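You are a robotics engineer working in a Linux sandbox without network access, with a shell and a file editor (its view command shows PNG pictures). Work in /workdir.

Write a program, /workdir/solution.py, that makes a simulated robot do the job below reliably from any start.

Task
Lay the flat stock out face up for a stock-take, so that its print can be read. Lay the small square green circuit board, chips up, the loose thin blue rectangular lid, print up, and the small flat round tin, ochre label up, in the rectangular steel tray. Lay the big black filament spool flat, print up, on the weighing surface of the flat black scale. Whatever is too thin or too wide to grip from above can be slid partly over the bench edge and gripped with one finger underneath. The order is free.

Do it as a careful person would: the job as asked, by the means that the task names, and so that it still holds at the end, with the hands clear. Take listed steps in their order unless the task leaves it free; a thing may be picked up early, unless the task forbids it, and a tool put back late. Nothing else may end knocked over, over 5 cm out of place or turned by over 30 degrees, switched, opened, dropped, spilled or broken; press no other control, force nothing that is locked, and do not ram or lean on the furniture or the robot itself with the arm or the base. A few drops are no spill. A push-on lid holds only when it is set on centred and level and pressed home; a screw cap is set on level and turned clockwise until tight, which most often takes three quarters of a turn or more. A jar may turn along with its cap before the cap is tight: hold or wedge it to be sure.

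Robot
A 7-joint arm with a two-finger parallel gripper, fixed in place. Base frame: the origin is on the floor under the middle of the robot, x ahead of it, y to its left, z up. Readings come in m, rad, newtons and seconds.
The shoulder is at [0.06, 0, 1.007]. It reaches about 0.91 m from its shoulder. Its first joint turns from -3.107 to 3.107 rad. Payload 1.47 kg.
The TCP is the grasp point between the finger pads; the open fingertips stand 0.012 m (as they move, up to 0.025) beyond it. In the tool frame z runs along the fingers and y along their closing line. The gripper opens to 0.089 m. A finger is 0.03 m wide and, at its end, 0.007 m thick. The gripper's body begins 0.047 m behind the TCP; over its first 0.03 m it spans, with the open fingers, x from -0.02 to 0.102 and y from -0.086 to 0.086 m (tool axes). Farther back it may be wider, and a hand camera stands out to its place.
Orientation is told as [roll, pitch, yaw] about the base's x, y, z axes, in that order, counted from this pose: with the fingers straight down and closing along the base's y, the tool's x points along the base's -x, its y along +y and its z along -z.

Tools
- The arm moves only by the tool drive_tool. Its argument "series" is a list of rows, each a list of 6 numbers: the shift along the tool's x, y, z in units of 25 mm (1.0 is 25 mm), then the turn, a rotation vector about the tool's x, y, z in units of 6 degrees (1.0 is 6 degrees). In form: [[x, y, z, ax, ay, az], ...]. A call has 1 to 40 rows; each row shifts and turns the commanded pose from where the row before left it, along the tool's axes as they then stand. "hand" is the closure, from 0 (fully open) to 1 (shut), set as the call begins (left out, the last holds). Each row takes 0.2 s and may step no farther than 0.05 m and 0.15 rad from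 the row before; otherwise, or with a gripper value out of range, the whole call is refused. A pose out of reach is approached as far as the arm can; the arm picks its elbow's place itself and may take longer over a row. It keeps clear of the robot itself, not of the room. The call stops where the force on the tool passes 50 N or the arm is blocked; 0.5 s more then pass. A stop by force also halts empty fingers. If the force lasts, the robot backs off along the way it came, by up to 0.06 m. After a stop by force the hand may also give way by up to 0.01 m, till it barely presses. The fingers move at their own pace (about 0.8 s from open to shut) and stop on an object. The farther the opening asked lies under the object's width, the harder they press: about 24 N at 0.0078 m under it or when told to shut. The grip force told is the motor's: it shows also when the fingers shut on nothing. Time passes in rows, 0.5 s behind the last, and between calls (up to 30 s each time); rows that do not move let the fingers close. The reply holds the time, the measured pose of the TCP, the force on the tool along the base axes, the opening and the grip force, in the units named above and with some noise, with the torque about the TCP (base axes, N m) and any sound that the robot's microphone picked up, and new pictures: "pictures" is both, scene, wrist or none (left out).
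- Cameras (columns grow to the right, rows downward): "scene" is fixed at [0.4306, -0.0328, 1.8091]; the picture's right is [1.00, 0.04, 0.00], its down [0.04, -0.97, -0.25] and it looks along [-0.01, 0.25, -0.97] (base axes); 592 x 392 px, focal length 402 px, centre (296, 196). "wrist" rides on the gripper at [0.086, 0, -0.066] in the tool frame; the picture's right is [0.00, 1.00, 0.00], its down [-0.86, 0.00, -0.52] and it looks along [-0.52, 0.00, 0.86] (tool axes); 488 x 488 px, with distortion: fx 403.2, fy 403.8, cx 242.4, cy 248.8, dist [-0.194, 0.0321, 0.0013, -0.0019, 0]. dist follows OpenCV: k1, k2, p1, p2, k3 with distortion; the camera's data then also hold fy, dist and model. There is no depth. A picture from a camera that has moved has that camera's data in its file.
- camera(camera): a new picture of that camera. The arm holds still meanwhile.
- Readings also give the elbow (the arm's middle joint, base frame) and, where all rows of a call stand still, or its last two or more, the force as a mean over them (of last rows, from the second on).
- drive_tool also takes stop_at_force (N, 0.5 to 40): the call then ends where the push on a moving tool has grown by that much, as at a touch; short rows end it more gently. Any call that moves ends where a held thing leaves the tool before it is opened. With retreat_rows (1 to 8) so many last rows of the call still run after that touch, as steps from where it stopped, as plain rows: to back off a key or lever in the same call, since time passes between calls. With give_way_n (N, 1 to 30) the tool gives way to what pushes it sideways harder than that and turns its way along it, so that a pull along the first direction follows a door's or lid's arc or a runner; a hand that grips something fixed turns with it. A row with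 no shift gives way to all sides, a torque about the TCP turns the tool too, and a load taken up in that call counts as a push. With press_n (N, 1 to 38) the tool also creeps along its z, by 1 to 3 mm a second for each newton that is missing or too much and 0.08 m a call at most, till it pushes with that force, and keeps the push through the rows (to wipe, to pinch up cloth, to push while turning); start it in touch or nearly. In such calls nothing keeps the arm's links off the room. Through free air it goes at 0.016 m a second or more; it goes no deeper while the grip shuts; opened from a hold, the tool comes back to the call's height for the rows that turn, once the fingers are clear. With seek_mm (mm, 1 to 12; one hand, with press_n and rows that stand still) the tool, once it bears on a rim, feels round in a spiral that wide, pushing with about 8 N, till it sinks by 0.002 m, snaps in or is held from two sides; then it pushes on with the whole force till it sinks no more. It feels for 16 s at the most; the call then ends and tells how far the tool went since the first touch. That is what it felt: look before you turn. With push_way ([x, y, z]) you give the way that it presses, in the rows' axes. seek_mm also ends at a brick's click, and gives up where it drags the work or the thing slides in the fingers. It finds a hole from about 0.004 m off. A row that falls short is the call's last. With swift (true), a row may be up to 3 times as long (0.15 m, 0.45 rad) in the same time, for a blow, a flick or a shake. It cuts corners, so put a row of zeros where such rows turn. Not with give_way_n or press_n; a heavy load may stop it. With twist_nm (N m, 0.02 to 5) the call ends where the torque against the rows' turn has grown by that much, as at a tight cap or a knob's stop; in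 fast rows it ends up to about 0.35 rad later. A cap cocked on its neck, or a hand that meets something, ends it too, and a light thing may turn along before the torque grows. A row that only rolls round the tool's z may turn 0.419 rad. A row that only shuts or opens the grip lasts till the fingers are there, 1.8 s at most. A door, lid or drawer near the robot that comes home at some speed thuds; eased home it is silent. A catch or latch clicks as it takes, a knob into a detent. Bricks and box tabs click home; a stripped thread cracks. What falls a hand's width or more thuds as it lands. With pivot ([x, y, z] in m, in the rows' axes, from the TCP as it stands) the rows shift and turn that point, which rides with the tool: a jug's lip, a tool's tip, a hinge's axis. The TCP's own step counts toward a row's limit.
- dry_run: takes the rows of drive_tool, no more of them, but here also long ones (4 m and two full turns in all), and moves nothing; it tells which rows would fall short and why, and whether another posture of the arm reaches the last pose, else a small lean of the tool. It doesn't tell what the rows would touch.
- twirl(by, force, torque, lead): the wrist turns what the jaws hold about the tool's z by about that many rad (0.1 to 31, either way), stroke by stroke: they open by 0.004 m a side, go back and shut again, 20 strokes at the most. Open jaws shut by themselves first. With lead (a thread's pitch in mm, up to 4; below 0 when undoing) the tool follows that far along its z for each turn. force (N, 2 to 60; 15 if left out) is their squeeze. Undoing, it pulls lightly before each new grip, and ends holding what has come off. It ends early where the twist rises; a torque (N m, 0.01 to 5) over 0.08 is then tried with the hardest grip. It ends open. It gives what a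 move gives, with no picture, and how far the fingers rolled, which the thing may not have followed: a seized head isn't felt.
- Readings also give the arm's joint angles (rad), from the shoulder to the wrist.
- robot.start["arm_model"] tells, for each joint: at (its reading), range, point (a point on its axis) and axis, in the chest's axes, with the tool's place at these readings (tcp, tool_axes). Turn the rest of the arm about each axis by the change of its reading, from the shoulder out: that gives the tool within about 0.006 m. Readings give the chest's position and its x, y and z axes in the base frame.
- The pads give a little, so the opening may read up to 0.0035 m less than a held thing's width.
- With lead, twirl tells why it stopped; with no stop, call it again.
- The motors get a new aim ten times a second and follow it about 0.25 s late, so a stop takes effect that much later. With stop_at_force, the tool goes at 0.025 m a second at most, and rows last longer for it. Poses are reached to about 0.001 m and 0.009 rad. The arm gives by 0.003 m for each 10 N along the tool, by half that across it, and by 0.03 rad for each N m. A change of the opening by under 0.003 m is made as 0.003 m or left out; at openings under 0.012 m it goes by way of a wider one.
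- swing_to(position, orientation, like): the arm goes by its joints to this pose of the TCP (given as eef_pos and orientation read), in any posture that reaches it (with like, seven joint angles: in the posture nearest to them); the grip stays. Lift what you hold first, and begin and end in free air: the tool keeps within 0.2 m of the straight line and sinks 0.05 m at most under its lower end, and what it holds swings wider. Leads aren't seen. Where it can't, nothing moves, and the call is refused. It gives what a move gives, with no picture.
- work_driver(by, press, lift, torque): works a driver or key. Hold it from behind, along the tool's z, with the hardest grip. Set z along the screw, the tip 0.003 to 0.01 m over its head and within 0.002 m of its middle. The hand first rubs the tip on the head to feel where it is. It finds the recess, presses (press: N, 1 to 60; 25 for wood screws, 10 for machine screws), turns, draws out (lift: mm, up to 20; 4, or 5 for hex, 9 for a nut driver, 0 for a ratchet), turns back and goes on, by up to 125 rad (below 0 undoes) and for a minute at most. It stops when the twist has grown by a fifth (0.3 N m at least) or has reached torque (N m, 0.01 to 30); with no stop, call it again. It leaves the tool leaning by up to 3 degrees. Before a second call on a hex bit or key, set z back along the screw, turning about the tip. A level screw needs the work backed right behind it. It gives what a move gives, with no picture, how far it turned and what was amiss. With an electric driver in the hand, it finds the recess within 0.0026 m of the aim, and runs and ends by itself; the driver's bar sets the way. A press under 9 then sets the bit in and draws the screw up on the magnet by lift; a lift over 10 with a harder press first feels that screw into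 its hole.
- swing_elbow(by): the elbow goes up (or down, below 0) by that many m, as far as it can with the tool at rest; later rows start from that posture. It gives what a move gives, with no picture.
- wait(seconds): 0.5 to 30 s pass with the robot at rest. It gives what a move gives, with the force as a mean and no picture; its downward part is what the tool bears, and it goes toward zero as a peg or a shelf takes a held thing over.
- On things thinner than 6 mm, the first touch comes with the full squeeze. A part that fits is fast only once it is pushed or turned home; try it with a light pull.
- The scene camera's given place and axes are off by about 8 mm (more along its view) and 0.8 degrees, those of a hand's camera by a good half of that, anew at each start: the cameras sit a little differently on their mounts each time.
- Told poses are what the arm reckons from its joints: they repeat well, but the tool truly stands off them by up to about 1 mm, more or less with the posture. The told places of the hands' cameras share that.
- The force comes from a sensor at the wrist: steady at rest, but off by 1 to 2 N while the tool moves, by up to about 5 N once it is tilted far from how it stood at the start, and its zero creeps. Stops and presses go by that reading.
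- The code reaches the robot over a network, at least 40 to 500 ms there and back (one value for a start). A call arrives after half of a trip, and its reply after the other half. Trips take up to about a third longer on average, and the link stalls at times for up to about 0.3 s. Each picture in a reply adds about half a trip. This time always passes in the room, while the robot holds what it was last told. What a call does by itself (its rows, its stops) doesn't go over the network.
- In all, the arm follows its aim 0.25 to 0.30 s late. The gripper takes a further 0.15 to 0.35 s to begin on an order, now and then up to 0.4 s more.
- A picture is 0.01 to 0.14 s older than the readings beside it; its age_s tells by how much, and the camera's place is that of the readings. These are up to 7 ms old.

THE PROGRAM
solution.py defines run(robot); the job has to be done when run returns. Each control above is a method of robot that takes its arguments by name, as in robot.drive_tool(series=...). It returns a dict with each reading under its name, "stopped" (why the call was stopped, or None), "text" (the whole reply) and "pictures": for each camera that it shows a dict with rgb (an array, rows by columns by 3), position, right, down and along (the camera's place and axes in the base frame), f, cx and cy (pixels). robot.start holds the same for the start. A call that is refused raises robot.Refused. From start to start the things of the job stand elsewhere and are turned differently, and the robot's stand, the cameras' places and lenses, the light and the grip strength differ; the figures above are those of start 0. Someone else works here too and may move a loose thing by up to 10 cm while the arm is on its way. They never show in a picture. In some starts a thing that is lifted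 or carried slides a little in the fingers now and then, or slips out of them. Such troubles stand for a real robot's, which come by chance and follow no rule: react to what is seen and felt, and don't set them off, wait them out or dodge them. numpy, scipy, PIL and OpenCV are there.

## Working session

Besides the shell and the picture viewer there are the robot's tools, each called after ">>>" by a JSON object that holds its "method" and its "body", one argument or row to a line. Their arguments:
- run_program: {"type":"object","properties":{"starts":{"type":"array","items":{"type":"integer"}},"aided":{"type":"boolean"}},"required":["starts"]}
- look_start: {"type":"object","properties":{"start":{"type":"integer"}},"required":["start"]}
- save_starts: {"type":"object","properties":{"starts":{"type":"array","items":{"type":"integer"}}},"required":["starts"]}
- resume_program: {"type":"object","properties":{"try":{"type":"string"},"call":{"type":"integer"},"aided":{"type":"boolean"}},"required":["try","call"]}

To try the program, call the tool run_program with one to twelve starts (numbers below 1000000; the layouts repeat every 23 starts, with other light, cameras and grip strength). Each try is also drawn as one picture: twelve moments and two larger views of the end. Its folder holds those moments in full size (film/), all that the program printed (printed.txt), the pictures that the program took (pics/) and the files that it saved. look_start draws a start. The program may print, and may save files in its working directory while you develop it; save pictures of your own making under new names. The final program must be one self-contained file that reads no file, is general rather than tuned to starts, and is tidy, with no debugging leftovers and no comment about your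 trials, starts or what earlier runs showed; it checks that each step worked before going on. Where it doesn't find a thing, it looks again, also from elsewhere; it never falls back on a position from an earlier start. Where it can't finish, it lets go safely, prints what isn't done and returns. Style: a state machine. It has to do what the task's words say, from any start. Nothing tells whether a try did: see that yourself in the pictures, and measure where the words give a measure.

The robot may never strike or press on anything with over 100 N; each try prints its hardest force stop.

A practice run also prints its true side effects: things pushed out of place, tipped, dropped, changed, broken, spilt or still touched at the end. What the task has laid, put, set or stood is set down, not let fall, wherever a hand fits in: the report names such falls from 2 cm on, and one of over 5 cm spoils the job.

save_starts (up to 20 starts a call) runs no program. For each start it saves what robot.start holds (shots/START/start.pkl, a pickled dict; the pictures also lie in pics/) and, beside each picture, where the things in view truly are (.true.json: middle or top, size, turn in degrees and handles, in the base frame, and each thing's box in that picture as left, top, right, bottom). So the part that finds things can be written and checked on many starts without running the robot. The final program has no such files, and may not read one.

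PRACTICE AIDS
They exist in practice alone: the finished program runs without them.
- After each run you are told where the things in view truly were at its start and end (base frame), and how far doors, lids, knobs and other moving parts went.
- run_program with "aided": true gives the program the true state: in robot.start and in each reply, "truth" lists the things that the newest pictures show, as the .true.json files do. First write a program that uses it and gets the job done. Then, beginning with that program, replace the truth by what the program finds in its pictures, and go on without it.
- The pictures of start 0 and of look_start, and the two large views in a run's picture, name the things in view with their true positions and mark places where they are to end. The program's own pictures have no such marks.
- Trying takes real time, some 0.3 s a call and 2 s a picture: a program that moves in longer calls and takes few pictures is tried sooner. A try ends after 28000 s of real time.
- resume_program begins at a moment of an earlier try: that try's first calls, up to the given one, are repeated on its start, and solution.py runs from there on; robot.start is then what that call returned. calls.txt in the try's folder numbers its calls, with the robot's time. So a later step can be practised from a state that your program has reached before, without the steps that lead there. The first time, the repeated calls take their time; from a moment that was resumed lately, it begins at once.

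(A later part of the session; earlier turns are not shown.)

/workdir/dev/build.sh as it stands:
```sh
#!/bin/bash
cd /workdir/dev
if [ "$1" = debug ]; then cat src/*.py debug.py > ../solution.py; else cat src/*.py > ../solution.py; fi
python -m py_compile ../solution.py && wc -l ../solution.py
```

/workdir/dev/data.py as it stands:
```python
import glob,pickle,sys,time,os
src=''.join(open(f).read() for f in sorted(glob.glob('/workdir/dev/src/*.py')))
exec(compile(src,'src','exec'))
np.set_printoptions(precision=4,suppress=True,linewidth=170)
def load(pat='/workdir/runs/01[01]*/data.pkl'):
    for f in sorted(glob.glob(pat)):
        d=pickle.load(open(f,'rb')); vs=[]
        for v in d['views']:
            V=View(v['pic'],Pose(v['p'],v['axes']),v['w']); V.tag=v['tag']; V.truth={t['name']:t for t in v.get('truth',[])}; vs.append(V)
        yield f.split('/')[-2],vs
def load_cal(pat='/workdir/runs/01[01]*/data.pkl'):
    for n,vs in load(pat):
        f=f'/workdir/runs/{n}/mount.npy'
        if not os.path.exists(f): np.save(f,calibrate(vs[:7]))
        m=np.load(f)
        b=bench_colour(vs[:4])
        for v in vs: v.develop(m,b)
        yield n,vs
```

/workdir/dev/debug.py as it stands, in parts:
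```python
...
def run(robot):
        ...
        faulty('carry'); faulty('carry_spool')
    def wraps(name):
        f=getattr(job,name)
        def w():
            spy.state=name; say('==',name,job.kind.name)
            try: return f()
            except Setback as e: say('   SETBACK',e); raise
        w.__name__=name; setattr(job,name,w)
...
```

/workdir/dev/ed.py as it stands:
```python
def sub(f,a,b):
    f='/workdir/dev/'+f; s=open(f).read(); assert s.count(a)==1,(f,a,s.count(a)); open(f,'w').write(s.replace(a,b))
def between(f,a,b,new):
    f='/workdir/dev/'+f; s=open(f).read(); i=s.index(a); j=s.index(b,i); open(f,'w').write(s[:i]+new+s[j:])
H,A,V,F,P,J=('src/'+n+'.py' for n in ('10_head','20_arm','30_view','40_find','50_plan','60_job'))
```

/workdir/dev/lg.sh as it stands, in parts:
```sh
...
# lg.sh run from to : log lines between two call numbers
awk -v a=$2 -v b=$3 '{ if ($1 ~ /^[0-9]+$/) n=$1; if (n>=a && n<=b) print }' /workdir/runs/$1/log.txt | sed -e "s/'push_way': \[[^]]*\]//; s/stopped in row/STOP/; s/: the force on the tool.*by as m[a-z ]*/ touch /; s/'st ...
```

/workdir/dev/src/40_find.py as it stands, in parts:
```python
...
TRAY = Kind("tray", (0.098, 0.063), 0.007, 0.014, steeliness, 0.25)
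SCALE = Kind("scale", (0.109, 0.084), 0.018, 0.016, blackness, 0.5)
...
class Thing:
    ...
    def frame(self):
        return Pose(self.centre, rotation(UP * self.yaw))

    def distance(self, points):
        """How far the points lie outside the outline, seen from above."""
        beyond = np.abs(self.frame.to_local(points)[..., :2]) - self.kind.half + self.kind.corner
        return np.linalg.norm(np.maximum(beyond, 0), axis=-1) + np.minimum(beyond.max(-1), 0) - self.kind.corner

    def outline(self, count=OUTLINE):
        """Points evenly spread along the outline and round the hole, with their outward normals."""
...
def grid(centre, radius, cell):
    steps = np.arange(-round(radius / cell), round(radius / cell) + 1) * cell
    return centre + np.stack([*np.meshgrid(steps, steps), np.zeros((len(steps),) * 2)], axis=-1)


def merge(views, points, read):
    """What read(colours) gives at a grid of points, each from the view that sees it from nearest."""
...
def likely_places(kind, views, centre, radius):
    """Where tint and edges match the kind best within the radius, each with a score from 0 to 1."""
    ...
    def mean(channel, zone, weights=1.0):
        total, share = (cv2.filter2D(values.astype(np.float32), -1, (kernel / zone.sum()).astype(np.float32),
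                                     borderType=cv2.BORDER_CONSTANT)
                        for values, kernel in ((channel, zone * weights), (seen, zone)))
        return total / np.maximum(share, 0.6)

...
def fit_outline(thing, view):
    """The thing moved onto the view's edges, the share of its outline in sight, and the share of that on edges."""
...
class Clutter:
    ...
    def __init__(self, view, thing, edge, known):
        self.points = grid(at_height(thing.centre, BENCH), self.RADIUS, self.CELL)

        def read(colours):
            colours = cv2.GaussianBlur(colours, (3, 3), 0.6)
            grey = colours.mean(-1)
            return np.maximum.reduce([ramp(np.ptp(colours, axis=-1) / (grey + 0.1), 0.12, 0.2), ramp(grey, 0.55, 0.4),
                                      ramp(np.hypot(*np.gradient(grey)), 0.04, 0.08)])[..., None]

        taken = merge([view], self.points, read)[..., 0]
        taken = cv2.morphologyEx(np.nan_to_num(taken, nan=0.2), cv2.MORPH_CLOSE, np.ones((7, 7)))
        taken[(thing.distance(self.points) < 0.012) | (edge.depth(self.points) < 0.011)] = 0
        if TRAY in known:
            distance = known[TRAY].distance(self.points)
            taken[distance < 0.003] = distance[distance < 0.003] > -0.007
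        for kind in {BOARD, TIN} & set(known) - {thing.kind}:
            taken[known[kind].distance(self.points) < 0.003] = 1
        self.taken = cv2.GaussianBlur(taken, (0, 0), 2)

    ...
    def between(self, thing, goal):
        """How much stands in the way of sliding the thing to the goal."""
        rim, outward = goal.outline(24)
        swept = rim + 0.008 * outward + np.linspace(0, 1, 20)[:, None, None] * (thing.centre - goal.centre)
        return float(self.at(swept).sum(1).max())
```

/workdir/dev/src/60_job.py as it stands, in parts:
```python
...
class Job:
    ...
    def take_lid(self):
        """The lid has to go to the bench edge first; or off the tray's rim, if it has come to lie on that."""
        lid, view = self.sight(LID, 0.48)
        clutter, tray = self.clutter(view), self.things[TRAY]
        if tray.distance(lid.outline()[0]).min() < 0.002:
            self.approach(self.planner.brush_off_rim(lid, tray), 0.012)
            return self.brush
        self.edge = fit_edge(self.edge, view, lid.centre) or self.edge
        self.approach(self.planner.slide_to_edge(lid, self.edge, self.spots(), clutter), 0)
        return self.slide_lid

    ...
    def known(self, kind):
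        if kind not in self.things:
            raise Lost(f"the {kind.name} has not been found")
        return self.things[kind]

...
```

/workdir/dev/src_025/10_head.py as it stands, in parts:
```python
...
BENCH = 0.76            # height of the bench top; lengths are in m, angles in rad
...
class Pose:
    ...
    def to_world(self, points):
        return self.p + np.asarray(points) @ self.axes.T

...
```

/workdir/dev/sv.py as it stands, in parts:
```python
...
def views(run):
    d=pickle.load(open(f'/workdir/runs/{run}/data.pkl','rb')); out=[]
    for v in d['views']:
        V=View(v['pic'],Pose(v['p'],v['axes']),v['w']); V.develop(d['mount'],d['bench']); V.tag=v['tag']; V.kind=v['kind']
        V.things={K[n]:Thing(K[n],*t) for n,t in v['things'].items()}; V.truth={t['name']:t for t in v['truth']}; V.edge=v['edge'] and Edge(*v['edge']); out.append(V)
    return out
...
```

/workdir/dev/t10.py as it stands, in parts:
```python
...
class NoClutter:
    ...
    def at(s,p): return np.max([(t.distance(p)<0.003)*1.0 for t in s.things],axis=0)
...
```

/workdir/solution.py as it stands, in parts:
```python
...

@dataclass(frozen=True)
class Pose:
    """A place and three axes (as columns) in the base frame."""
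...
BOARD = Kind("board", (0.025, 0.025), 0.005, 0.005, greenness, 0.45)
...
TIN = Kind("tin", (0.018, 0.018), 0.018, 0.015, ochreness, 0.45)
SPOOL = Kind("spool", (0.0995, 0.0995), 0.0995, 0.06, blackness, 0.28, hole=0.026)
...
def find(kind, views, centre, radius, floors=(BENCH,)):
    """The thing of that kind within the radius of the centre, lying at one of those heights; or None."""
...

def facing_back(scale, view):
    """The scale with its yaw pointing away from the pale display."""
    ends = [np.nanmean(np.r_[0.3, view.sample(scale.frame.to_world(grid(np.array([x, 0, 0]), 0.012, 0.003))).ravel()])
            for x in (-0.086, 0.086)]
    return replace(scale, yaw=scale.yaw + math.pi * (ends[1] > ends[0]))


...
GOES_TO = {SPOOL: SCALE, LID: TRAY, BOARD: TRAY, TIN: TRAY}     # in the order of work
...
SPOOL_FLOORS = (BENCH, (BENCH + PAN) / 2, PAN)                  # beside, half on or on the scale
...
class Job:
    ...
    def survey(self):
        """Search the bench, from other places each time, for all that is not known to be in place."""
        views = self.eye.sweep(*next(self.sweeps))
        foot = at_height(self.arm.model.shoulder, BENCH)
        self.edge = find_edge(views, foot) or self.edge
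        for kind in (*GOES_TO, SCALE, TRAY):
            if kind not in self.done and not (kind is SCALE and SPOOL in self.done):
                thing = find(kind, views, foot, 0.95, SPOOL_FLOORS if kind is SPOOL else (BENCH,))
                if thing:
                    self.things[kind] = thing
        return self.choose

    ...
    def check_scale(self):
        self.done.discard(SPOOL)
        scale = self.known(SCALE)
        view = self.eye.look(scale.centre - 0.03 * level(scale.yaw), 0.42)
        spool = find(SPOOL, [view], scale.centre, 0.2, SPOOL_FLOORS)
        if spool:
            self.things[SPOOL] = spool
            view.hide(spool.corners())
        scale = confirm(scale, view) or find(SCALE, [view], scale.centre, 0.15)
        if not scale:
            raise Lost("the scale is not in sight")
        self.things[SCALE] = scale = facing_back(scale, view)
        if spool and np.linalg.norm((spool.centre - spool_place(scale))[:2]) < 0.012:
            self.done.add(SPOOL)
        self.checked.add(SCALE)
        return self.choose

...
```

```bash
cd /workdir; for r in 028_start15 029_start22 030_start19; do echo $r; grep -A7 "== brush" runs/$r/log.txt | sed -e "s/'push_way': \[[^]]*\]//; s/stopped in row/STOP/; s/: the force on the tool.*by as m[a-z ]*/ touch /; s/'stop_at_force'/saf/; s/, /,/g" | grep -v "swing\|camera"| cut -c1-150; done; grep -B30 "does not follow" runs/028_start15/log.txt | sed -e "s/'push_way': \[[^]]*\]//; s/stopped in row/STOP/; s/: the force on the tool.*by as m[a-z ]*/ touch /; s/'stop_at_force'/saf/; s/, /,/g" | grep -v "swing\|camera"| cut -c1-150
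```

```text
028_start15
== brush lid
53 drive 21 {saf: 3} t338 p[0.5564,-0.0234,0.802] w0.012 F[-0.8,-0.1,0.5]  ([0.525,0.007,0.768],-45.0,15)
54 drive 3 {} t340 p[0.5299,0.0031,0.8034] w0.012 F[-0.4,0.2,0.0]  ([0.52,0.012,0.761],-45.0,0)
55 drive 4 {} t341 p[0.5299,0.003,0.8332] w0.012 F[-0.1,0.2,0.4]  ([0.52,0.012,0.761],-45.0,0)
== check_tray lid
56 drive 4 {} t344 p[0.5305,0.0024,0.98] w0.012 F[-0.2,0.2,0.2]  ([0.52,0.012,0.761],-45.0,0)
--
== brush lid
84 drive 21 {saf: 3} t396 p[0.5298,-0.0663,0.8032] w0.012 F[-0.1,0.2,0.3]  ([0.497,-0.037,0.761],-41.0,0)
85 drive 3 {} t397 p[0.5062,-0.0466,0.8036] w0.012 F[-0.3,-0.1,0.0]  ([0.497,-0.037,0.761],-41.0,0)
86 drive 4 {} t399 p[0.5054,-0.0466,0.8334] w0.012 F[-0.4,0.0,-0.2]  ([0.497,-0.037,0.761],-41.0,0)
== check_tray board
87 drive 4 {} t401 p[0.5057,-0.0463,0.9798] w0.012 F[0.0,0.0,0.1]  ([0.768,-0.049,0.765],-23.0,0)
--
== brush lid
172 drive 20 {saf: 3} t599 p[0.5309,-0.0665,0.8035] w0.0125 F[0.4,-0.1,-0.2]  ([0.497,-0.037,0.761],-41.0,0)
173 drive 3 {} t601 p[0.507,-0.0445,0.803] w0.0125 F[-0.2,-0.3,-0.3]  ([0.497,-0.037,0.761],-41.0,0)
174 drive 4 {} t602 p[0.5072,-0.0439,0.8327] w0.0125 F[-0.1,-0.4,-0.2]  ([0.497,-0.037,0.761],-41.0,0)
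== check_tray lid
175 drive 4 {} t604 p[0.507,-0.0433,0.9801] w0.0125 F[0.3,0.1,-0.3]  ([0.497,-0.037,0.761],-41.0,0)
029_start22
== brush lid
59 drive 20 {saf: 3} t322 p[0.7871,-0.0887,0.8027] w0.012 F[0.0,0.0,0.7]  ([0.798,-0.14,0.771],-95.0,12)
60 drive 4 {} t324 p[0.7918,-0.1398,0.8034] w0.012 F[0.0,-0.1,0.6]  ([0.789,-0.165,0.765],-108.0,0)
61 drive 4 {} t325 p[0.7914,-0.1396,0.834] w0.012 F[0.4,0.0,1.0]  ([0.789,-0.165,0.765],-108.0,0)
== check_tray lid
62 drive 4 {} t327 p[0.7519,-0.132,0.9798] w0.012 F[0.2,-0.1,1.1]  ([0.789,-0.165,0.765],-108.0,0)
030_start19
== brush lid
53 drive 21 {saf: 3} t338 p[0.6799,-0.1188,0.8022] w0.0119 F[-0.6,-0.2,-0.1]  ([0.652,-0.078,0.769],-78.0,13)
54 drive 3 {} t339 p[0.6622,-0.0809,0.8028] w0.0119 F[-0.3,0.1,0.0]  ([0.649,-0.066,0.761],-79.0,0)
55 drive 4 {} t340 p[0.6626,-0.0808,0.833] w0.0119 F[-0.7,-0.1,-0.1]  ([0.649,-0.066,0.761],-79.0,0)
== check_tray lid
56 drive 4 {} t342 p[0.6623,-0.0811,0.9797] w0.0119 F[-0.5,-0.1,-0.2]  ([0.649,-0.066,0.761],-79.0,0)
== check_tray lid
56 drive 4 {} t344 p[0.5305,0.0024,0.98] w0.012 F[-0.2,0.2,0.2]  ([0.52,0.012,0.761],-45.0,0)
   find tray [1.1,0.9] z0.774 sc 0.82 seen 0.74 m 0.98
== take_lid lid
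   find lid [0.6,0.9] z0.761 sc 0.85 seen 0.95 m 0.96
   edge 0.3107 44.78 lid 0.0666
61 drive 5 {'hand': 1.0} t355 p[0.4871,0.0072,1.1396] w0.0 F[-0.3,-0.1,0.1]  ([0.52,0.012,0.761],-45.0,0)
63 drive 6 {} t359 p[0.5313,0.0227,0.8283] w0.0 F[-0.3,0.2,-0.1]  ([0.52,0.012,0.761],-45.0,0)
64 dry_run None
== slide_lid lid
   confirm lid True [0.2,1.2] shift 0.5 seen 0.55 m 1.00
66 drive 1 {} t361 p[0.5298,0.0221,0.8288] w0.0 F[-0.2,-0.2,0.2]  ([0.52,0.012,0.761],-45.0,0)
67 drive 23 {saf: 3} t366 p[0.5302,0.0222,0.7886] w0.0 F[-0.6,-0.2,0.4] STOP 23 touch ([0.52,0.012,0.761],-45.0,0)
68 drive 4 {'press_n': 6,} t368 p[0.5303,0.0223,0.7882] w0.0 F[-2.4,-0.4,7.2]  ([0.52,0.012,0.761],-45.0,0)
   confirm lid True [0.7,1.1] shift 0.6 seen 0.28 m 0.94
   edge None
70 drive 11 {'press_n': 6,} t371 p[0.512,-0.0226,0.7884] w0.0 F[-0.2,1.7,4.9]  ([0.502,-0.027,0.761],-42.0,0)
   confirm lid True [1.0,0.4] shift 5.1 seen 0.31 m 0.76
   edge 0.3089 43.40 lid 0.0273
72 drive 3 {'press_n': 6,} t373 p[0.5075,-0.0334,0.7882] w0.0 F[-0.1,2.2,5.2]  ([0.497,-0.037,0.761],-41.0,0)
   confirm lid False [0.8,0.8] shift 1.1 seen 0.33 m 0.69
   SETBACK it does not follow the fingers
```

```bash
cd /workdir/dev; python t10.py 0 1 2 3 4 5 6 7 8 9 10 11 12 13 14 15 16 17 18 19 20 21 22 > /tmp/before.txt 2>&1; cat > /tmp/e.py <<'EOF'
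from ed import *
sub(J,"if tray.distance(lid.outline()[0]).min() < 0.002:","if tray.distance(lid.outline()[0]).min() < -0.001:")
sub(F,'''            distance = known[TRAY].distance(self.points)
            taken[distance < 0.003] = distance[distance < 0.003] > -0.007
''','''            distance = known[TRAY].distance(self.points)
            taken[distance < 0.003] = 1
            if known[TRAY].distance(thing.centre) < 0:
                taken[distance < -0.007] = 0
''')
sub(F,'''        return float(self.at(swept).sum(1).max())
''','''        met = self.at(swept).sum(1)
        return float(met.max() + met.mean())
''')
EOF
PYTHONPATH=. python /tmp/e.py; cd ..; dev/build.sh debug; cd dev; python t10.py 0 1 2 3 4 5 6 7 8 9 10 11 12 13 14 15 16 17 18 19 20 21 22 > /tmp/after.txt 2>&1; head -8 /tmp/after.txt | cut -c1-220; cat t10.py | head -50
```

```text
1521 ../solution.py
 0 spool -0 | lid u 0.29 v 0.36 along -0.000 slant 0.00 side 1 cl 0.033 c-0.5 | board tilt 0.55 c-0.2 | tin tilt 0.55 c0.0 4s
 1 spool -0 | lid u 0.29 v 0.36 along -0.000 slant 0.00 side 1 cl 0.033 c-0.6 | board tilt 0.55 c-0.4 | tin tilt 0.55 c-0.3 3s
 2 spool 0 | lid u -0.06 v 0.31 along -0.250 slant 0.00 side -1 cl 0.015 c-0.6 | board tilt 0.55 c-0.2 | tin tilt 0.55 c-0.0 7s
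 3 spool -0 | lid u 0.24 v 0.36 along 0.050 slant 0.00 side 1 cl 0.033 c-0.6 | board tilt 0.55 c-0.3 | tin tilt 0.55 c-0.0 4s
 4 spool -0 | lid u 0.24 v 0.36 along 0.050 slant 0.00 side 1 cl 0.033 c-0.6 | board tilt 0.55 c-0.4 | tin tilt 0.55 c-0.3 3s
 5 spool -0 | lid u 0.29 v 0.36 along -0.000 slant 0.00 side 1 cl 0.033 c-0.5 | board tilt 0.55 c-0.2 | tin tilt 0.55 c0.1 3s
 6 spool -0 | lid u 0.24 v 0.41 along 0.025 slant 0.00 side 1 cl 0.036 c-0.5 | board tilt 0.55 c-0.1 | tin tilt 0.55 c2.7 3s
 7 spool -0 | lid u 0.29 v 0.31 along -0.000 slant 0.00 side 1 cl 0.028 c-0.6 | board tilt 0.55 c-0.4 | tin tilt 0.55 c-0.3 3s
from data import *
import json
class R: pass
class NoClutter:
    def __init__(s,things): s.things=things
    between=Clutter.between
    def at(s,p): return np.max([(t.distance(p)<0.003)*1.0 for t in s.things],axis=0)
N={'power board':BOARD,'steel charging tray':TRAY,'screw box lid':LID,'flux tin':TIN,'black filament spool':SPOOL,'kitchen scale':SCALE}
def layout(i):
    r=R(); r.start=pickle.load(open(f'/workdir/shots/{i}/start.pkl','rb')); T={}
    for f in glob.glob(f'/workdir/shots/{i}/**/*.true.json',recursive=True):
        d=json.load(open(f)); d=d if isinstance(d,list) else d.get('things',d)
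        T.update({t['name']:t for t in d})
    th={k:Thing(k,at_height(T[n]['centre'],BENCH+k.height),math.radians(T[n]['yaw'])) for n,k in N.items() if n in T}
    return r,th,T
if __name__=='__main__':
  for i in map(int,sys.argv[1:]):
    r,th,T=layout(i); r.start.setdefault('stopped',None); arm=Arm(r); P=Planner(arm); sh=arm.model.shoulder
    inward=level(0 if i==2 else math.pi/4)
    if SCALE not in th:
        al=np.cross(inward,UP); c=th[LID].centre
        th[SCALE]=Thing(SCALE,at_height((c@inward+0.06)*inward+al*{2:-0.475,17:-0.475,16:-0.475}.get(i,-0.475)+al*(c@al),BENCH+.016),0)
    if len(th)<6: print(i,'missing',[k.name for k in N.values() if k not in th]); continue
    inward=level(0 if i==2 else math.pi/4); edge=Edge(at_height(th[LID].centre-0.08*inward,BENCH),inward)
    cl=lambda k: NoClutter([t for kk,t in th.items() if kk is not k and kk is not SPOOL])
    t0=time.time(); s='%2d'%i
    p=next(P.spool(th[SPOOL],replace(th[SCALE],yaw=bearing(inward)),cl(SPOOL)),None)
    s+=' spool %s'%(p and '%.0f'%math.degrees(wrap(bearing(p.place.axes[:,1])-bearing(-inward))))
    spots=tray_spots(LID,th[TRAY],[],[BOARD,TIN],sh)
    P.tall=Thing(SPOOL,spool_place(replace(th[SCALE],yaw=bearing(inward))),0); g=next(P.slide_to_edge(th[LID],edge,spots,cl(LID)),None)
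    if not g: print(s,'NO LID'); continue
    f=th[LID].frame.carried(g.approach[-1],g.place); g=Thing(LID,f.p,bearing(f.axes[:,0])); p=next(P.pinch(g,edge,spots))
    s+=' | lid u %.2f v %.2f along %.3f slant %.2f side %d cl %.3f'%(th[LID].centre@edge.along,edge.point@inward,(g.centre-th[LID].centre)@edge.along,wrap(g.yaw-bearing(edge.along),math.pi),np.sign(p.place.axes[:,0]@np.cross(p.place.axes[:,2],UP)),min(map(arm.model.stand_clearance,arm.model.follow(p.poses,p.joints))))
    h=bearing(p.place.axes[:,2]); sp=min(spots,key=lambda q:abs(wrap(q[2]-h))+np.linalg.norm((q[1]-p.place.p)[:2]))
    laid=[Thing(LID,sp[1],h+math.pi/2)]; s+=' c%.1f'%sp[0]
    for k,w in ((BOARD,[TIN]),(TIN,[])):
        spots=tray_spots(k,th[TRAY],laid,w,sh); p=next(P.from_above(th[k],spots,cl(k)),None)
        if not p: s+=' NO '+k.name; break
        h=bearing(p.place.axes[:,0]); sp=min(spots,key=lambda q:abs(wrap(q[2]-h))+np.linalg.norm((q[1]-p.place.p)[:2]))
        laid.append(Thing(k,sp[1],h)); s+=' | %s tilt %.2f c%.1f'%(k.name,math.acos(-p.place.axes[2,2]),sp[0])
    print(s,'%.0fs'%(time.time()-t0),flush=True)
```

```bash
cd /workdir/dev; diff <(sed 's/ [0-9]*s$//' /tmp/before.txt) <(sed 's/ [0-9]*s$//' /tmp/after.txt); grep -c NO /tmp/after.txt; cat src/30_view.py
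```

```text
0
# ---------------------------------------------------------------- the hand's camera

CAMERA_AT = np.array([0.086, 0.0, -0.066])      # in the tool frame
CAMERA_TILT = 0.545                             # with the fingers tilted so far it looks straight down


def camera_pose(target, distance, heading, tilt=CAMERA_TILT):
    """The tool pose at which the camera looks at the target from that distance."""
    axes = hand_axes(heading, tilt)
    along = axes @ np.array([-math.sin(CAMERA_TILT), 0, math.cos(CAMERA_TILT)])
    return Pose(target - along * distance - axes @ CAMERA_AT, axes)


def mounted(camera, mount):
    """The camera's true pose; mount holds its shift and its turn from the told one."""
    return Pose(camera.to_world(mount[:3]), camera.axes @ rotation(mount[3:]))


class View:
    """A picture of the hand's camera, read at points of the base frame."""

    def __init__(self, picture, hand, opening):
        self.rgb = np.ascontiguousarray(picture["rgb"], np.uint8)
        self.told = Pose(np.array(picture["position"], float),
                         np.column_stack([picture["right"], picture["down"], picture["along"]]))
        self.focal = np.array([picture["f"], picture.get("fy", picture["f"])], float)
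        self.centre = np.array([picture["cx"], picture["cy"]], float)
        self.lens = np.array(picture.get("dist", [0] * 5), float)
        self.hand, self.opening = hand, opening
        self.develop(np.zeros(6), bench_colour([self]))

    def develop(self, mount, bench):
        """Place the camera, scale the colours so that the bench top is a neutral 1, and hide the fingers."""
        self.camera = mounted(self.told, mount)
        self.colours = cv2.GaussianBlur(self.rgb.astype(np.float32), (0, 0), 0.7) / np.float32(bench)
        grey = self.colours.mean(-1)
        bare = (np.ptp(self.colours, axis=-1) < 0.07 * grey) & (grey > 0.6)
        self.bench_share = bare.mean()
        if self.bench_share > 0.05:
            self.colours /= np.median(grey[bare])
        for side in (-1, 1):
            corners = finger_corners(self.opening, side)
            self.hide(self.hand.to_world(corners[corners[:, 2] >= -0.03]))
            self.hide(self.hand.to_world(corners[corners[:, 2] < -0.005]))

    def hide(self, corners):
        """Blank out the body that has these corners."""
        hull = cv2.convexHull(self.pixels(corners, 1.2).astype(np.int32))
        cv2.fillConvexPoly(self.colours, hull, (math.nan,) * 3)
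        cv2.polylines(self.colours, [hull], True, (math.nan,) * 3, 9)

    def pixels(self, points, limit=None):
        local = self.camera.to_local(points)
        xy = local[..., :2] / np.maximum(local[..., 2:], 1e-3)
        x, y = np.moveaxis(np.clip(xy, -(limit or 1.5), limit or 1.5), -1, 0)
        k1, k2, p1, p2, k3 = self.lens
        r2 = x * x + y * y
        bend = 1 + r2 * (k1 + r2 * (k2 + r2 * k3))
        bent = np.stack([x * bend + 2 * p1 * x * y + p2 * (r2 + 2 * x * x),
                         y * bend + 2 * p2 * x * y + p1 * (r2 + 2 * y * y)], axis=-1)
        return np.where((r2 < 1.2)[..., None] | bool(limit), bent * self.focal + self.centre, -99)

    def rays(self, pixels):
        """Unit directions of the pixels, in the camera's axes."""
        matrix = np.array([[self.focal[0], 0, self.centre[0]], [0, self.focal[1], self.centre[1]], [0, 0, 1]])
        xy = cv2.undistortPoints(np.asarray(pixels, float).reshape(-1, 1, 2), matrix, self.lens)[:, 0]
        rays = np.c_[xy, np.ones(len(xy))]
        return rays / np.linalg.norm(rays, axis=1, keepdims=True)

    def sample(self, points):
        """Colours at a two-dimensional array of points; NaN where the camera doesn't see them."""
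        return cv2.remap(self.colours, self.pixels(points).astype(np.float32), None, cv2.INTER_LINEAR,
                         borderMode=cv2.BORDER_CONSTANT, borderValue=(math.nan,) * 3)

    def grain(self, points):
        """The size of a pixel at the points."""
        return np.linalg.norm(points - self.camera.p, axis=-1) / self.focal[0]


def bench_colour(views):
    """The commonest pale, bright colour."""
    colours = np.concatenate([view.rgb[::4, ::4].reshape(-1, 3) for view in views]).astype(float) + 1
    pale = colours[colours.min(1) >= 0.65 * colours.max(1)]
    return np.median(pale[pale.sum(1) >= 0.55 * np.percentile(pale.sum(1), 97)], axis=0)


def ray_gaps(mount, camera_a, rays_a, camera_b, rays_b):
    """By what angle each pair of rays misses meeting, and the height at which it comes nearest."""
    a, b = mounted(camera_a, mount), mounted(camera_b, mount)
    base, along_a, along_b = b.p - a.p, rays_a @ a.axes.T, rays_b @ b.axes.T
    across = np.cross(along_a, along_b)
    spread = np.linalg.norm(np.c_[np.cross(base, along_a), np.cross(base, along_b)], axis=1)
    depth = np.sum(np.cross(base, along_b) * across, axis=1) / (np.sum(across ** 2, axis=1) + 1e-9)
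    return across @ base / spread, a.p[2] + depth * along_a[:, 2]


def calibrate(views):
    """The camera mounting at which the rays to features that show in two views meet."""
    sift, features, pairs = cv2.SIFT_create(contrastThreshold=0.02), [], []
    for view in views:
        in_sight = np.isfinite(view.colours[..., 0]).astype(np.uint8)
        keys, descriptors = sift.detectAndCompute(cv2.cvtColor(view.rgb, cv2.COLOR_RGB2GRAY), in_sight)
        if len(keys) > 10:
            features.append((view.told, view.rays([key.pt for key in keys]), descriptors))
    for (camera_a, rays_a, a), (camera_b, rays_b, b) in itertools.combinations(features, 2):
        matches = np.array([(best.queryIdx, best.trainIdx) for best, second in cv2.BFMatcher().knnMatch(a, b, k=2)
                            if best.distance < 0.8 * second.distance])
        if len(matches) >= 6 and np.linalg.norm(camera_a.p - camera_b.p) > 0.03:
            rays_a, rays_b = rays_a[matches[:, 0]], rays_b[matches[:, 1]]
            gaps, heights = ray_gaps(np.zeros(6), camera_a, rays_a, camera_b, rays_b)
            likely = (np.abs(gaps) < 0.04) & (heights > BENCH - 0.08) & (heights < BENCH + 0.2)
            if likely.sum() >= 5:
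                pairs.append((camera_a, rays_a[likely], camera_b, rays_b[likely]))

    def misfits(mount):
        return np.concatenate([400 * ray_gaps(mount, *pair)[0] / math.sqrt(1 + len(pair[1]) / 50) for pair in pairs]
                              + [mount / np.repeat([0.01, 0.02], 3)])

    mount = np.zeros(6)
    for tolerance in (3.0, 1.0, 0.3):
        mount = least_squares(misfits, mount, loss="cauchy", f_scale=tolerance, x_scale=0.01).x
    return mount


class Eye:
    """Takes the hand's camera to where it sees what is asked for."""

    def __init__(self, arm):
        self.arm = arm
        self.mount = self.bench = None

    def view(self):
        view = View(self.arm.robot.camera(camera="wrist")["pictures"]["wrist"], self.arm.pose, self.arm.opening)
        if self.mount is not None:
            view.develop(self.mount, self.bench)
        return view

    def look(self, target, distance, turn=0.0, tilt=CAMERA_TILT):
        """A view of the target, from as near to that turn and tilt of the hand as the arm can."""
        outward = bearing(target - self.arm.model.shoulder)
        for more_turn, more_tilt in itertools.product((0, 0.6, -0.6, 1.2, -1.2), (0, 0.2, 0.4, -0.3)):
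            pose = camera_pose(target, distance, outward + turn + more_turn, tilt + more_tilt)
            for joints in self.arm.postures(pose):
                if self.arm.travel(pose, joints):
                    return self.view()
        raise Setback("there is no place to look from")

    def sweep(self, radius, distance, first):
        """Views in a fan round the robot, to either side as far as the bench goes."""
        foot, views = at_height(self.arm.model.shoulder, BENCH), []
        for side in (-1, 1):
            for azimuth in first + side * np.arange(0.3, 1.6, 0.6):
                views.append(self.look(foot + radius * level(azimuth), distance))
                views[-1].develop(np.zeros(6) if self.mount is None else self.mount, bench_colour(views))
                if views[-1].bench_share < 0.2:
                    break
        if self.mount is None:
            self.bench = bench_colour(views)
            spot = foot + 0.56 * unit(sum(view.bench_share * at_height(view.camera.p - foot, 0) for view in views))
            self.mount = calibrate(views + [self.look(spot, 0.36, turn, tilt)
                                            for turn, tilt in ((-1.5, 0.25), (0, 0.9), (1.5, 0.25))])
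        for view in views:
            view.develop(self.mount, self.bench)
        return views
```

```bash
cd /workdir; grep -h "find scale" runs/029_start22/log.txt | sort | uniq -c; grep -h "find scale" runs/02[4-7]*/log.txt | sed 's/.*sc //' | sort | awk '{print $1*$5}' | sort -n | tr '\n' ' '; grep -B8 "no way to" runs/029_start22/log.txt | cut -c1-140
```

```text
     14    find scale None
      1    find scale [547.4, 42.7] z0.776 sc 0.61 seen 0.58 m 0.91
      1    find scale [547.5, 43.0] z0.776 sc 0.62 seen 0.58 m 0.90
      1    find scale [547.8, 42.7] z0.776 sc 0.59 seen 0.58 m 0.89
0 0.632 0.741 0.7462 0.7482 0.7566 0.7566 0.7566 0.7654 0.7776 0.8008 0.8019 0.8084 0.8148 0.8178 0.8265 0.828 0.8352 0.88 0.882 0.8835 0.8918 0.91 132 camera view 48
   find spool None
   confirm scale True [546.1, 41.4] shift 1.9 seen 0.83 m 0.71
== take_spool spool
133 swing 0 {} t452 p[0.2588, 0.4305, 1.0367] w0.0517 F[-0.3, 0.2, 0.9]  ([0.275, 0.465, 0.808], -131.0, 0)
134 camera view 49
   find spool [1.8, 1.4] z0.838 sc 0.74 seen 0.85 m 0.68
135 drive 5 {'hand': 0.0} t455 p[0.2593, 0.4307, 1.0369] w0.0883 F[-0.2, 0.0, 1.2]  ([0.275, 0.465, 0.808], -131.0, 0)
   SETBACK no way to take it and lay it was found
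```

```bash
cd /workdir/dev; cat sv.py data.py | head -70; cat > t20.py <<'EOF'
from sv import *
for run in sys.argv[1:]:
    d=pickle.load(open(f'/workdir/runs/{run}/data.pkl','rb'))
    vs=views(run); sv=[v for v,m in zip(vs,d['views']) if m['tag']=='survey'][:6]
    sv=sv[:5]
    out=[]
    for g,score in likely_places(SCALE,sv,np.array([0.06,0,BENCH+.016]),0.95):
        t,seen,m=max((fit_outline(g,v) for v in sv),key=lambda f:f[1]*f[2])
        ends=[np.nanmean(merge(sv,t.frame.to_world(grid(np.array([x,0,0]),0.012,0.003)),lambda c:c)) for x in (-0.086,0.086)]
        mid=np.nanmean(merge(sv,t.frame.to_world(grid(np.array([0,0,0]),0.03,0.003)),lambda c:c))
        out.append('%s %.2f e %.2f %.2f mid %.2f'%(np.round(t.centre[:2],2),score*m,*sorted(ends),mid))
    print(run,' | '.join(out),flush=True)
EOF
python t20.py $(cd ../runs; ls -d 019* 024* 025* 029*) 2>&1 | cut -c1-200
```

```text
from data import *
K={k.name:k for k in (LID,TRAY,SPOOL,BOARD,TIN,SCALE)}
def views(run):
    d=pickle.load(open(f'/workdir/runs/{run}/data.pkl','rb')); out=[]
    for v in d['views']:
        V=View(v['pic'],Pose(v['p'],v['axes']),v['w']); V.develop(d['mount'],d['bench']); V.tag=v['tag']; V.kind=v['kind']
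        V.things={K[n]:Thing(K[n],*t) for n,t in v['things'].items()}; V.truth={t['name']:t for t in v['truth']}; V.edge=v['edge'] and Edge(*v['edge']); out.append(V)
    return out
def draw(V,th=None,size=488,gamma=0.6):
    im=np.clip(255*(V.rgb/255.)**gamma,0,255).astype(np.uint8)
    if th:
        t=fit_outline(th,V)[0]; g=max(V.grain(t.centre),0.0008); p,n,o,c=outline_offsets(t,V,2.5*g)
        for q,oo,cc in zip(V.pixels(p),o,c):
            if not np.isnan(oo): cv2.circle(im,tuple(map(int,q)),2,(0,255,0) if cc>0.12 and abs(oo)<g else (255,0,0) if cc>0.12 else (0,0,255),-1)
    return cv2.resize(im,(size,size))
def save(ims,cols=4):
    while len(ims)%cols and len(ims)>cols: ims.append(0*ims[0])
    cv2.imwrite('/workdir/dev/m1.png',np.vstack([np.hstack(ims[i:i+cols]) for i in range(0,len(ims),cols)])[...,::-1])
import glob,pickle,sys,time,os
src=''.join(open(f).read() for f in sorted(glob.glob('/workdir/dev/src/*.py')))
exec(compile(src,'src','exec'))
np.set_printoptions(precision=4,suppress=True,linewidth=170)
def load(pat='/workdir/runs/01[01]*/data.pkl'):
    for f in sorted(glob.glob(pat)):
        d=pickle.load(open(f,'rb')); vs=[]
        for v in d['views']:
            V=View(v['pic'],Pose(v['p'],v['axes']),v['w']); V.tag=v['tag']; V.truth={t['name']:t for t in v.get('truth',[])}; vs.append(V)
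        yield f.split('/')[-2],vs
def load_cal(pat='/workdir/runs/01[01]*/data.pkl'):
    for n,vs in load(pat):
        f=f'/workdir/runs/{n}/mount.npy'
        if not os.path.exists(f): np.save(f,calibrate(vs[:7]))
        m=np.load(f)
        b=bench_colour(vs[:4])
        for v in vs: v.develop(m,b)
        yield n,vs
019_start1 [0.22 0.48] 0.83 e 0.36 0.81 mid 0.24 | [0.77 0.53] 0.40 e 0.24 0.28 mid 0.28 | [0.83 0.47] 0.39 e 0.27 0.32 mid 0.24 | [0.83 0.47] 0.38 e 0.27 0.32 mid 0.24
/workdir/dev/t20.py:9: RuntimeWarning: Mean of empty slice
  ends=[np.nanmean(merge(sv,t.frame.to_world(grid(np.array([x,0,0]),0.012,0.003)),lambda c:c)) for x in (-0.086,0.086)]
019_start16 [0.08 0.55] 0.91 e 0.37 0.63 mid 0.21 | [0.06 0.54] 0.31 e 0.21 0.58 mid 0.21 | [0.75 0.61] 0.47 e 0.40 0.41 mid 0.40 | [0.11 0.9 ] 0.25 e 0.12 nan mid 0.14
019_start17 [0.01 0.62] 0.90 e 0.31 0.61 mid 0.18 | [-0.01  0.61] 0.30 e 0.17 0.58 mid 0.18 | [0.55 0.67] 0.18 e 0.22 0.23 mid 0.22 | [0.87 0.46] 0.15 e 0.39 0.96 mid 0.20
019_start2 [0.45 0.54] 0.89 e 0.34 0.68 mid 0.19 | [ 0.96 -0.19] 0.25 e nan 0.33 mid 0.18 | [0.43 0.54] 0.30 e 0.19 0.64 mid 0.20 | [0.86 0.18] 0.23 e 0.24 0.25 mid 0.24
019_start3 [0.19 0.52] 0.88 e 0.41 0.78 mid 0.24 | [0.73 0.56] 0.44 e 0.28 0.30 mid 0.31 | [0.78 0.51] 0.40 e 0.28 0.35 mid 0.27 | [0.28 0.11] 0.32 e 0.44 0.48 mid 0.16
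019_start4 [0.19 0.52] 0.89 e 0.37 0.74 mid 0.23 | [0.73 0.56] 0.44 e 0.25 0.27 mid 0.29 | [0.79 0.5 ] 0.38 e 0.27 0.32 mid 0.24 | [0.28 0.11] 0.32 e 0.48 0.49 mid 0.16
024_start1 [0.22 0.48] 0.82 e 0.36 0.82 mid 0.24 | [0.77 0.53] 0.40 e 0.24 0.29 mid 0.28 | [0.83 0.47] 0.36 e 0.27 0.31 mid 0.24 | [0.77 0.56] 0.37 e 0.14 0.39 mid 0.33
024_start2 [0.45 0.54] 0.89 e 0.34 0.68 mid 0.19 | [ 0.94 -0.19] 0.20 e nan 0.39 mid 0.18 | [0.43 0.54] 0.33 e 0.19 0.64 mid 0.20 | [0.86 0.18] 0.22 e 0.24 0.25 mid 0.24
024_start3 [0.19 0.52] 0.88 e 0.41 0.79 mid 0.24 | [0.73 0.56] 0.45 e 0.28 0.30 mid 0.31 | [0.79 0.51] 0.43 e 0.29 0.35 mid 0.26 | [0.28 0.11] 0.30 e 0.46 0.48 mid 0.16
024_start5 [0.22 0.49] 0.74 e 0.35 0.79 mid 0.23 | [0.76 0.53] 0.46 e 0.27 0.29 mid 0.31 | [0.28 0.11] 0.36 e 0.49 0.50 mid 0.18 | [0.82 0.47] 0.28 e 0.30 0.35 mid 0.25
024_start7 [0.19 0.45] 0.74 e 0.38 0.83 mid 0.28 | [0.78 0.44] 0.25 e 0.25 0.33 mid 0.25 | [0.77 0.45] 0.23 e 0.24 0.33 mid 0.26 | [0.31 0.89] 0.33 e 0.46 nan mid 0.52
024_start8 [0.26 0.52] 0.82 e 0.37 0.81 mid 0.24 | [0.24 0.51] 0.28 e 0.21 0.73 mid 0.25 | [0.8  0.56] 0.37 e 0.23 0.28 mid 0.30 | [0.22 0.81] 0.23 e 0.19 0.21 mid 0.14
025_start10 [0.22 0.49] 0.80 e 0.35 0.79 mid 0.23 | [0.77 0.53] 0.40 e 0.26 0.30 mid 0.31 | [0.77 0.56] 0.39 e 0.16 0.39 mid 0.35 | [0.82 0.47] 0.35 e 0.29 0.34 mid 0.25
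025_start11 [0.19 0.52] 0.88 e 0.42 0.79 mid 0.25 | [0.73 0.56] 0.47 e 0.28 0.29 mid 0.30 | [0.78 0.51] 0.40 e 0.28 0.35 mid 0.27 | [0.29 0.11] 0.31 e 0.47 0.49 mid 0.16
025_start12 [0.22 0.48] 0.79 e 0.35 0.79 mid 0.23 | [0.28 0.11] 0.34 e 0.45 0.45 mid 0.16 | [0.77 0.53] 0.43 e 0.27 0.31 mid 0.32 | [0.82 0.47] 0.29 e 0.31 0.36 mid 0.26
025_start14 [0.22 0.48] 0.82 e 0.36 0.83 mid 0.25 | [0.77 0.53] 0.36 e 0.27 0.31 mid 0.32 | [0.82 0.47] 0.35 e 0.29 0.35 mid 0.25 | [0.28 0.11] 0.28 e 0.45 0.49 mid 0.17
025_start5 [0.22 0.49] 0.81 e 0.35 0.79 mid 0.23 | [0.76 0.53] 0.32 e 0.22 0.25 mid 0.28 | [0.82 0.47] 0.35 e 0.29 0.35 mid 0.25 | [0.28 0.11] 0.34 e 0.48 0.49 mid 0.17
025_start9 [0.22 0.41] 0.82 e 0.36 0.99 mid 0.28 | [0.85 0.51] 0.52 e 0.44 0.45 mid 0.39 | [0.82 0.39] 0.23 e 0.26 0.29 mid 0.24 | [0.2 0.4] 0.25 e 0.21 0.91 mid 0.38
029_start22 [0.81 0.49] 0.59 e 0.26 0.27 mid 0.26 | [0.81 0.49] 0.52 e 0.26 0.27 mid 0.26 | [0.86 0.44] 0.30 e nan 0.30 mid 0.25 | [0.81 0.53] 0.34 e 0.15 0.37 mid 0.32
```

```bash
cd /workdir/dev; cat > /tmp/e.py <<'EOF'
from ed import *
between(F,"def facing_back","@dataclass(frozen=True)\nclass Edge",'''def find_scale(views, centre, radius):
    """The scale, told from other black things by its pale display, with its yaw pointing away from that; or None."""
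    scale = find(SCALE, views, centre, radius)
    if not scale:
        return None
    patches = (scale.frame.to_world(grid(np.array([x, 0, 0]), 0.012, 0.003)) for x in (-0.086, 0.086))
    ends = [np.nanmean(np.r_[0.3, merge(views, patch, np.copy).ravel()]) for patch in patches]
    if max(ends) < max(0.48, 1.35 * min(ends)):
        return None
    return replace(scale, yaw=scale.yaw + math.pi * (ends[1] > ends[0]))


''')
sub(J,'''        for kind in (*GOES_TO, SCALE, TRAY):
            if kind not in self.done and not (kind is SCALE and SPOOL in self.done):
                thing = find(kind, views, foot, 0.95, SPOOL_FLOORS if kind is SPOOL else (BENCH,))
                if thing:
                    self.things[kind] = thing
''','''        found = [find(kind, views, foot, 0.95, SPOOL_FLOORS if kind is SPOOL else (BENCH,))
                 for kind in (*GOES_TO, TRAY) if kind not in self.done]
        if SPOOL not in self.done:
            found.append(find_scale(views, foot, 0.95))
        self.things.update({thing.kind: thing for thing in found if thing})
''')
sub(J,'''find(SCALE, [view], scale.centre, 0.15)''','''find_scale([view], scale.centre, 0.15)''')
sub(J,'''self.things[SCALE] = scale = facing_back(scale, view)''','''self.things[SCALE] = scale''')
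sub('debug.py',"    def wraps(name):","""    if 'NEARER' in g:
        once={BOARD:1,TIN:1}; tfa=job.take_from_above
        def take_from_above():
            if once[job.kind]: once[job.kind]=0; return job.slide_nearer
            return tfa()
        job.take_from_above=take_from_above
    def wraps(name):""")
EOF
PYTHONPATH=. python /tmp/e.py; cd ..; dev/build.sh debug; echo "NEARER=1" >> solution.py
```

```text
1532 ../solution.py
```

>>> {"method": "run_program", "body": {
  "starts": [42,28],
  "aided": true
}}

```text
start 42: the program ran to its end; ended at 526 s after 222 calls; force stops 0; side effects: none; picture: runs/031_start42/film.png
truly, at the start (base frame, m): power board middle [0.798, 0.245, 0.765], turned 134.0 degrees; steel charging tray middle [0.767, -0.164, 0.767], turned 115.0 degrees; screw box lid middle [0.481, 0.071, 0.761], turned -45.0 degrees; flux tin middle [0.579, 0.161, 0.767], turned -5.0 degrees; black filament spool middle [0.324, 0.246, 0.79], turned 66.0 degrees; kitchen scale pan top [0.2, 0.462, 0.778], turned -45.0 degrees; kitchen scale tare button middle [0.165, 0.349, 0.779], slid to -0.0 (shut 0.0, open 0.002); flux remover button middle [0.254, 0.615, 0.893], slid to -0.0 (shut 0.0, open 0.003); kitchen scale middle [0.187, 0.449, 0.769], turned -45.0 degrees; flux remover can middle [0.254, 0.615, 0.822], turned -45.0 degrees; sponge middle [0.438, 0.481, 0.776]; wire offcut middle [0.41, 0.608, 0.761], turned 30.0 degrees; wire offcut middle [0.494, 0.516, 0.761], turned -25.0 degrees; wire offcut middle [0.52, 0.506, 0.761], turned 85.0 degrees; soldering iron middle [0.454, 0.649, 0.796], turned -45.0 degrees; paint brush middle [0.569, 0.343, 0.768], turned -45.0 degrees
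truly, at the end (base frame, m): power board middle [0.757, -0.119, 0.769], turned 70.0 degrees; steel charging tray middle [0.767, -0.164, 0.767], turned 115.0 degrees; screw box lid middle [0.813, -0.197, 0.765], turned -65.0 degrees; flux tin middle [0.764, -0.214, 0.771], turned 21.0 degrees; black filament spool middle [0.201, 0.466, 0.808], turned 65.0 degrees; kitchen scale pan top [0.2, 0.462, 0.778], turned -45.0 degrees; flux remover button middle [0.254, 0.615, 0.893], slid to -0.0 (shut 0.0, open 0.003); kitchen scale tare button middle [0.165, 0.349, 0.779], slid to -0.0 (shut 0.0, open 0.002); kitchen scale middle [0.187, 0.449, 0.769], turned -45.0 degrees; flux remover can middle [0.254, 0.615, 0.822], turned -45.0 degrees; sponge middle [0.438, 0.481, 0.776]
truly, parts that move: kitchen scale tare button slides from 0 (shut) to 2 (open) mm: -0 at the start, -0 to -0 on the way, -0 at the end; flux remover button slides from 0 (shut) to 3 (open) mm: -0 at the start, -0 to -0 on the way, -0 at the end; thrust stand throttle dial turns from 0 (shut) to 180 (open) degrees: 0 at the start, 0 to 0 on the way, 0 at the end; thrust stand arm key slides from 0 (shut) to 2 (open) mm: -0 at the start, -0 to -0 on the way, -0 at the end; checker load key slides from 0 (shut) to 2 (open) mm: -0 at the start, -0 to -0 on the way, -0 at the end; radio throttle stick turns from -25 (shut) to 25 (open) degrees: -25 at the start, -25 to -25 on the way, -25 at the end; radio power key slides from 0 (shut) to 2 (open) mm: -0 at the start, -0 to -0 on the way, -0 at the end; radio roll stick turns from -25 (shut) to 25 (open) degrees: -0 at the start, -0 to -0 on the way, -0 at the end
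lid, carry: stopped in row 19: the held thing left the tool; the commanded pose is now the measured one
tin, take_from_above: the tin is not where it was
done: the spool face up in its place, the scale
done: the lid face up in its place, the tray
done: the board face up in its place, the tray
done: the tin face up in its place, the tray

start 28: the program ran to its end; ended at 578 s after 266 calls; force stops 0; side effects: none; picture: runs/031_start28/film.png
truly, at the start (base frame, m): power board middle [0.882, -0.016, 0.765], turned -64.0 degrees; steel charging tray middle [0.798, -0.133, 0.767], turned -57.0 degrees; screw box lid middle [0.516, 0.106, 0.761], turned -45.0 degrees; flux tin middle [0.589, 0.001, 0.767], turned -119.0 degrees; black filament spool middle [0.447, 0.263, 0.79], turned -137.0 degrees; kitchen scale pan top [0.235, 0.497, 0.778], turned -45.0 degrees; kitchen scale tare button middle [0.201, 0.385, 0.779], slid to -0.0 (shut 0.0, open 0.002); kitchen scale middle [0.223, 0.484, 0.769], turned -45.0 degrees; sponge middle [0.474, 0.516, 0.776]; flux remover can middle [0.29, 0.651, 0.822], turned -45.0 degrees; tape drawer middle [0.342, 0.406, 0.627], slid to 0.0 (shut 0.0, open 0.32)
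truly, at the end (base frame, m): power board middle [0.773, -0.083, 0.769], turned -41.0 degrees; steel charging tray middle [0.798, -0.133, 0.767], turned -57.0 degrees; screw box lid middle [0.843, -0.174, 0.765], turned -118.0 degrees; flux tin middle [0.793, -0.142, 0.771], turned -83.0 degrees; black filament spool middle [0.237, 0.502, 0.808], turned -136.0 degrees; kitchen scale pan top [0.235, 0.497, 0.778], turned -45.0 degrees; flux remover button middle [0.29, 0.651, 0.893], slid to -0.0 (shut 0.0, open 0.003); kitchen scale tare button middle [0.201, 0.385, 0.779], slid to -0.0 (shut 0.0, open 0.002); kitchen scale middle [0.223, 0.484, 0.769], turned -45.0 degrees; flux remover can middle [0.29, 0.651, 0.822], turned -45.0 degrees; sponge middle [0.474, 0.516, 0.776]
truly, parts that move: kitchen scale tare button slides from 0 (shut) to 2 (open) mm: -0 at the start, -0 to -0 on the way, -0 at the end; tape drawer slides from 0 (shut) to 320 (open) mm: 0 at the start, 0 to 0 on the way, 0 at the end; flux remover button slides from 0 (shut) to 3 (open) mm: -0 at the start, -0 to -0 on the way, -0 at the end; thrust stand throttle dial turns from 0 (shut) to 180 (open) degrees: 0 at the start, 0 to 0 on the way, 0 at the end; thrust stand arm key slides from 0 (shut) to 2 (open) mm: -0 at the start, -0 to -0 on the way, -0 at the end; radio throttle stick turns from -25 (shut) to 25 (open) degrees: -25 at the start, -25 to -25 on the way, -25 at the end; radio roll stick turns from -25 (shut) to 25 (open) degrees: -0 at the start, -0 to -0 on the way, -0 at the end; checker load key slides from 0 (shut) to 2 (open) mm: -0 at the start, -0 to -0 on the way, -0 at the end
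lid, carry: stopped in row 20: the held thing left the tool; the commanded pose is now the measured one
board, take_from_above: the board is not where it was
board, take_from_above: the board is not where it was
tin, nudge: the fingertips have not come to rest on it
tin, carry: stopped in row 7: the held thing left the tool; the commanded pose is now the measured one
done: the spool face up in its place, the scale
done: the lid face up in its place, the tray
done: the board face up in its place, the tray
done: the tin face up in its place, the tray
```

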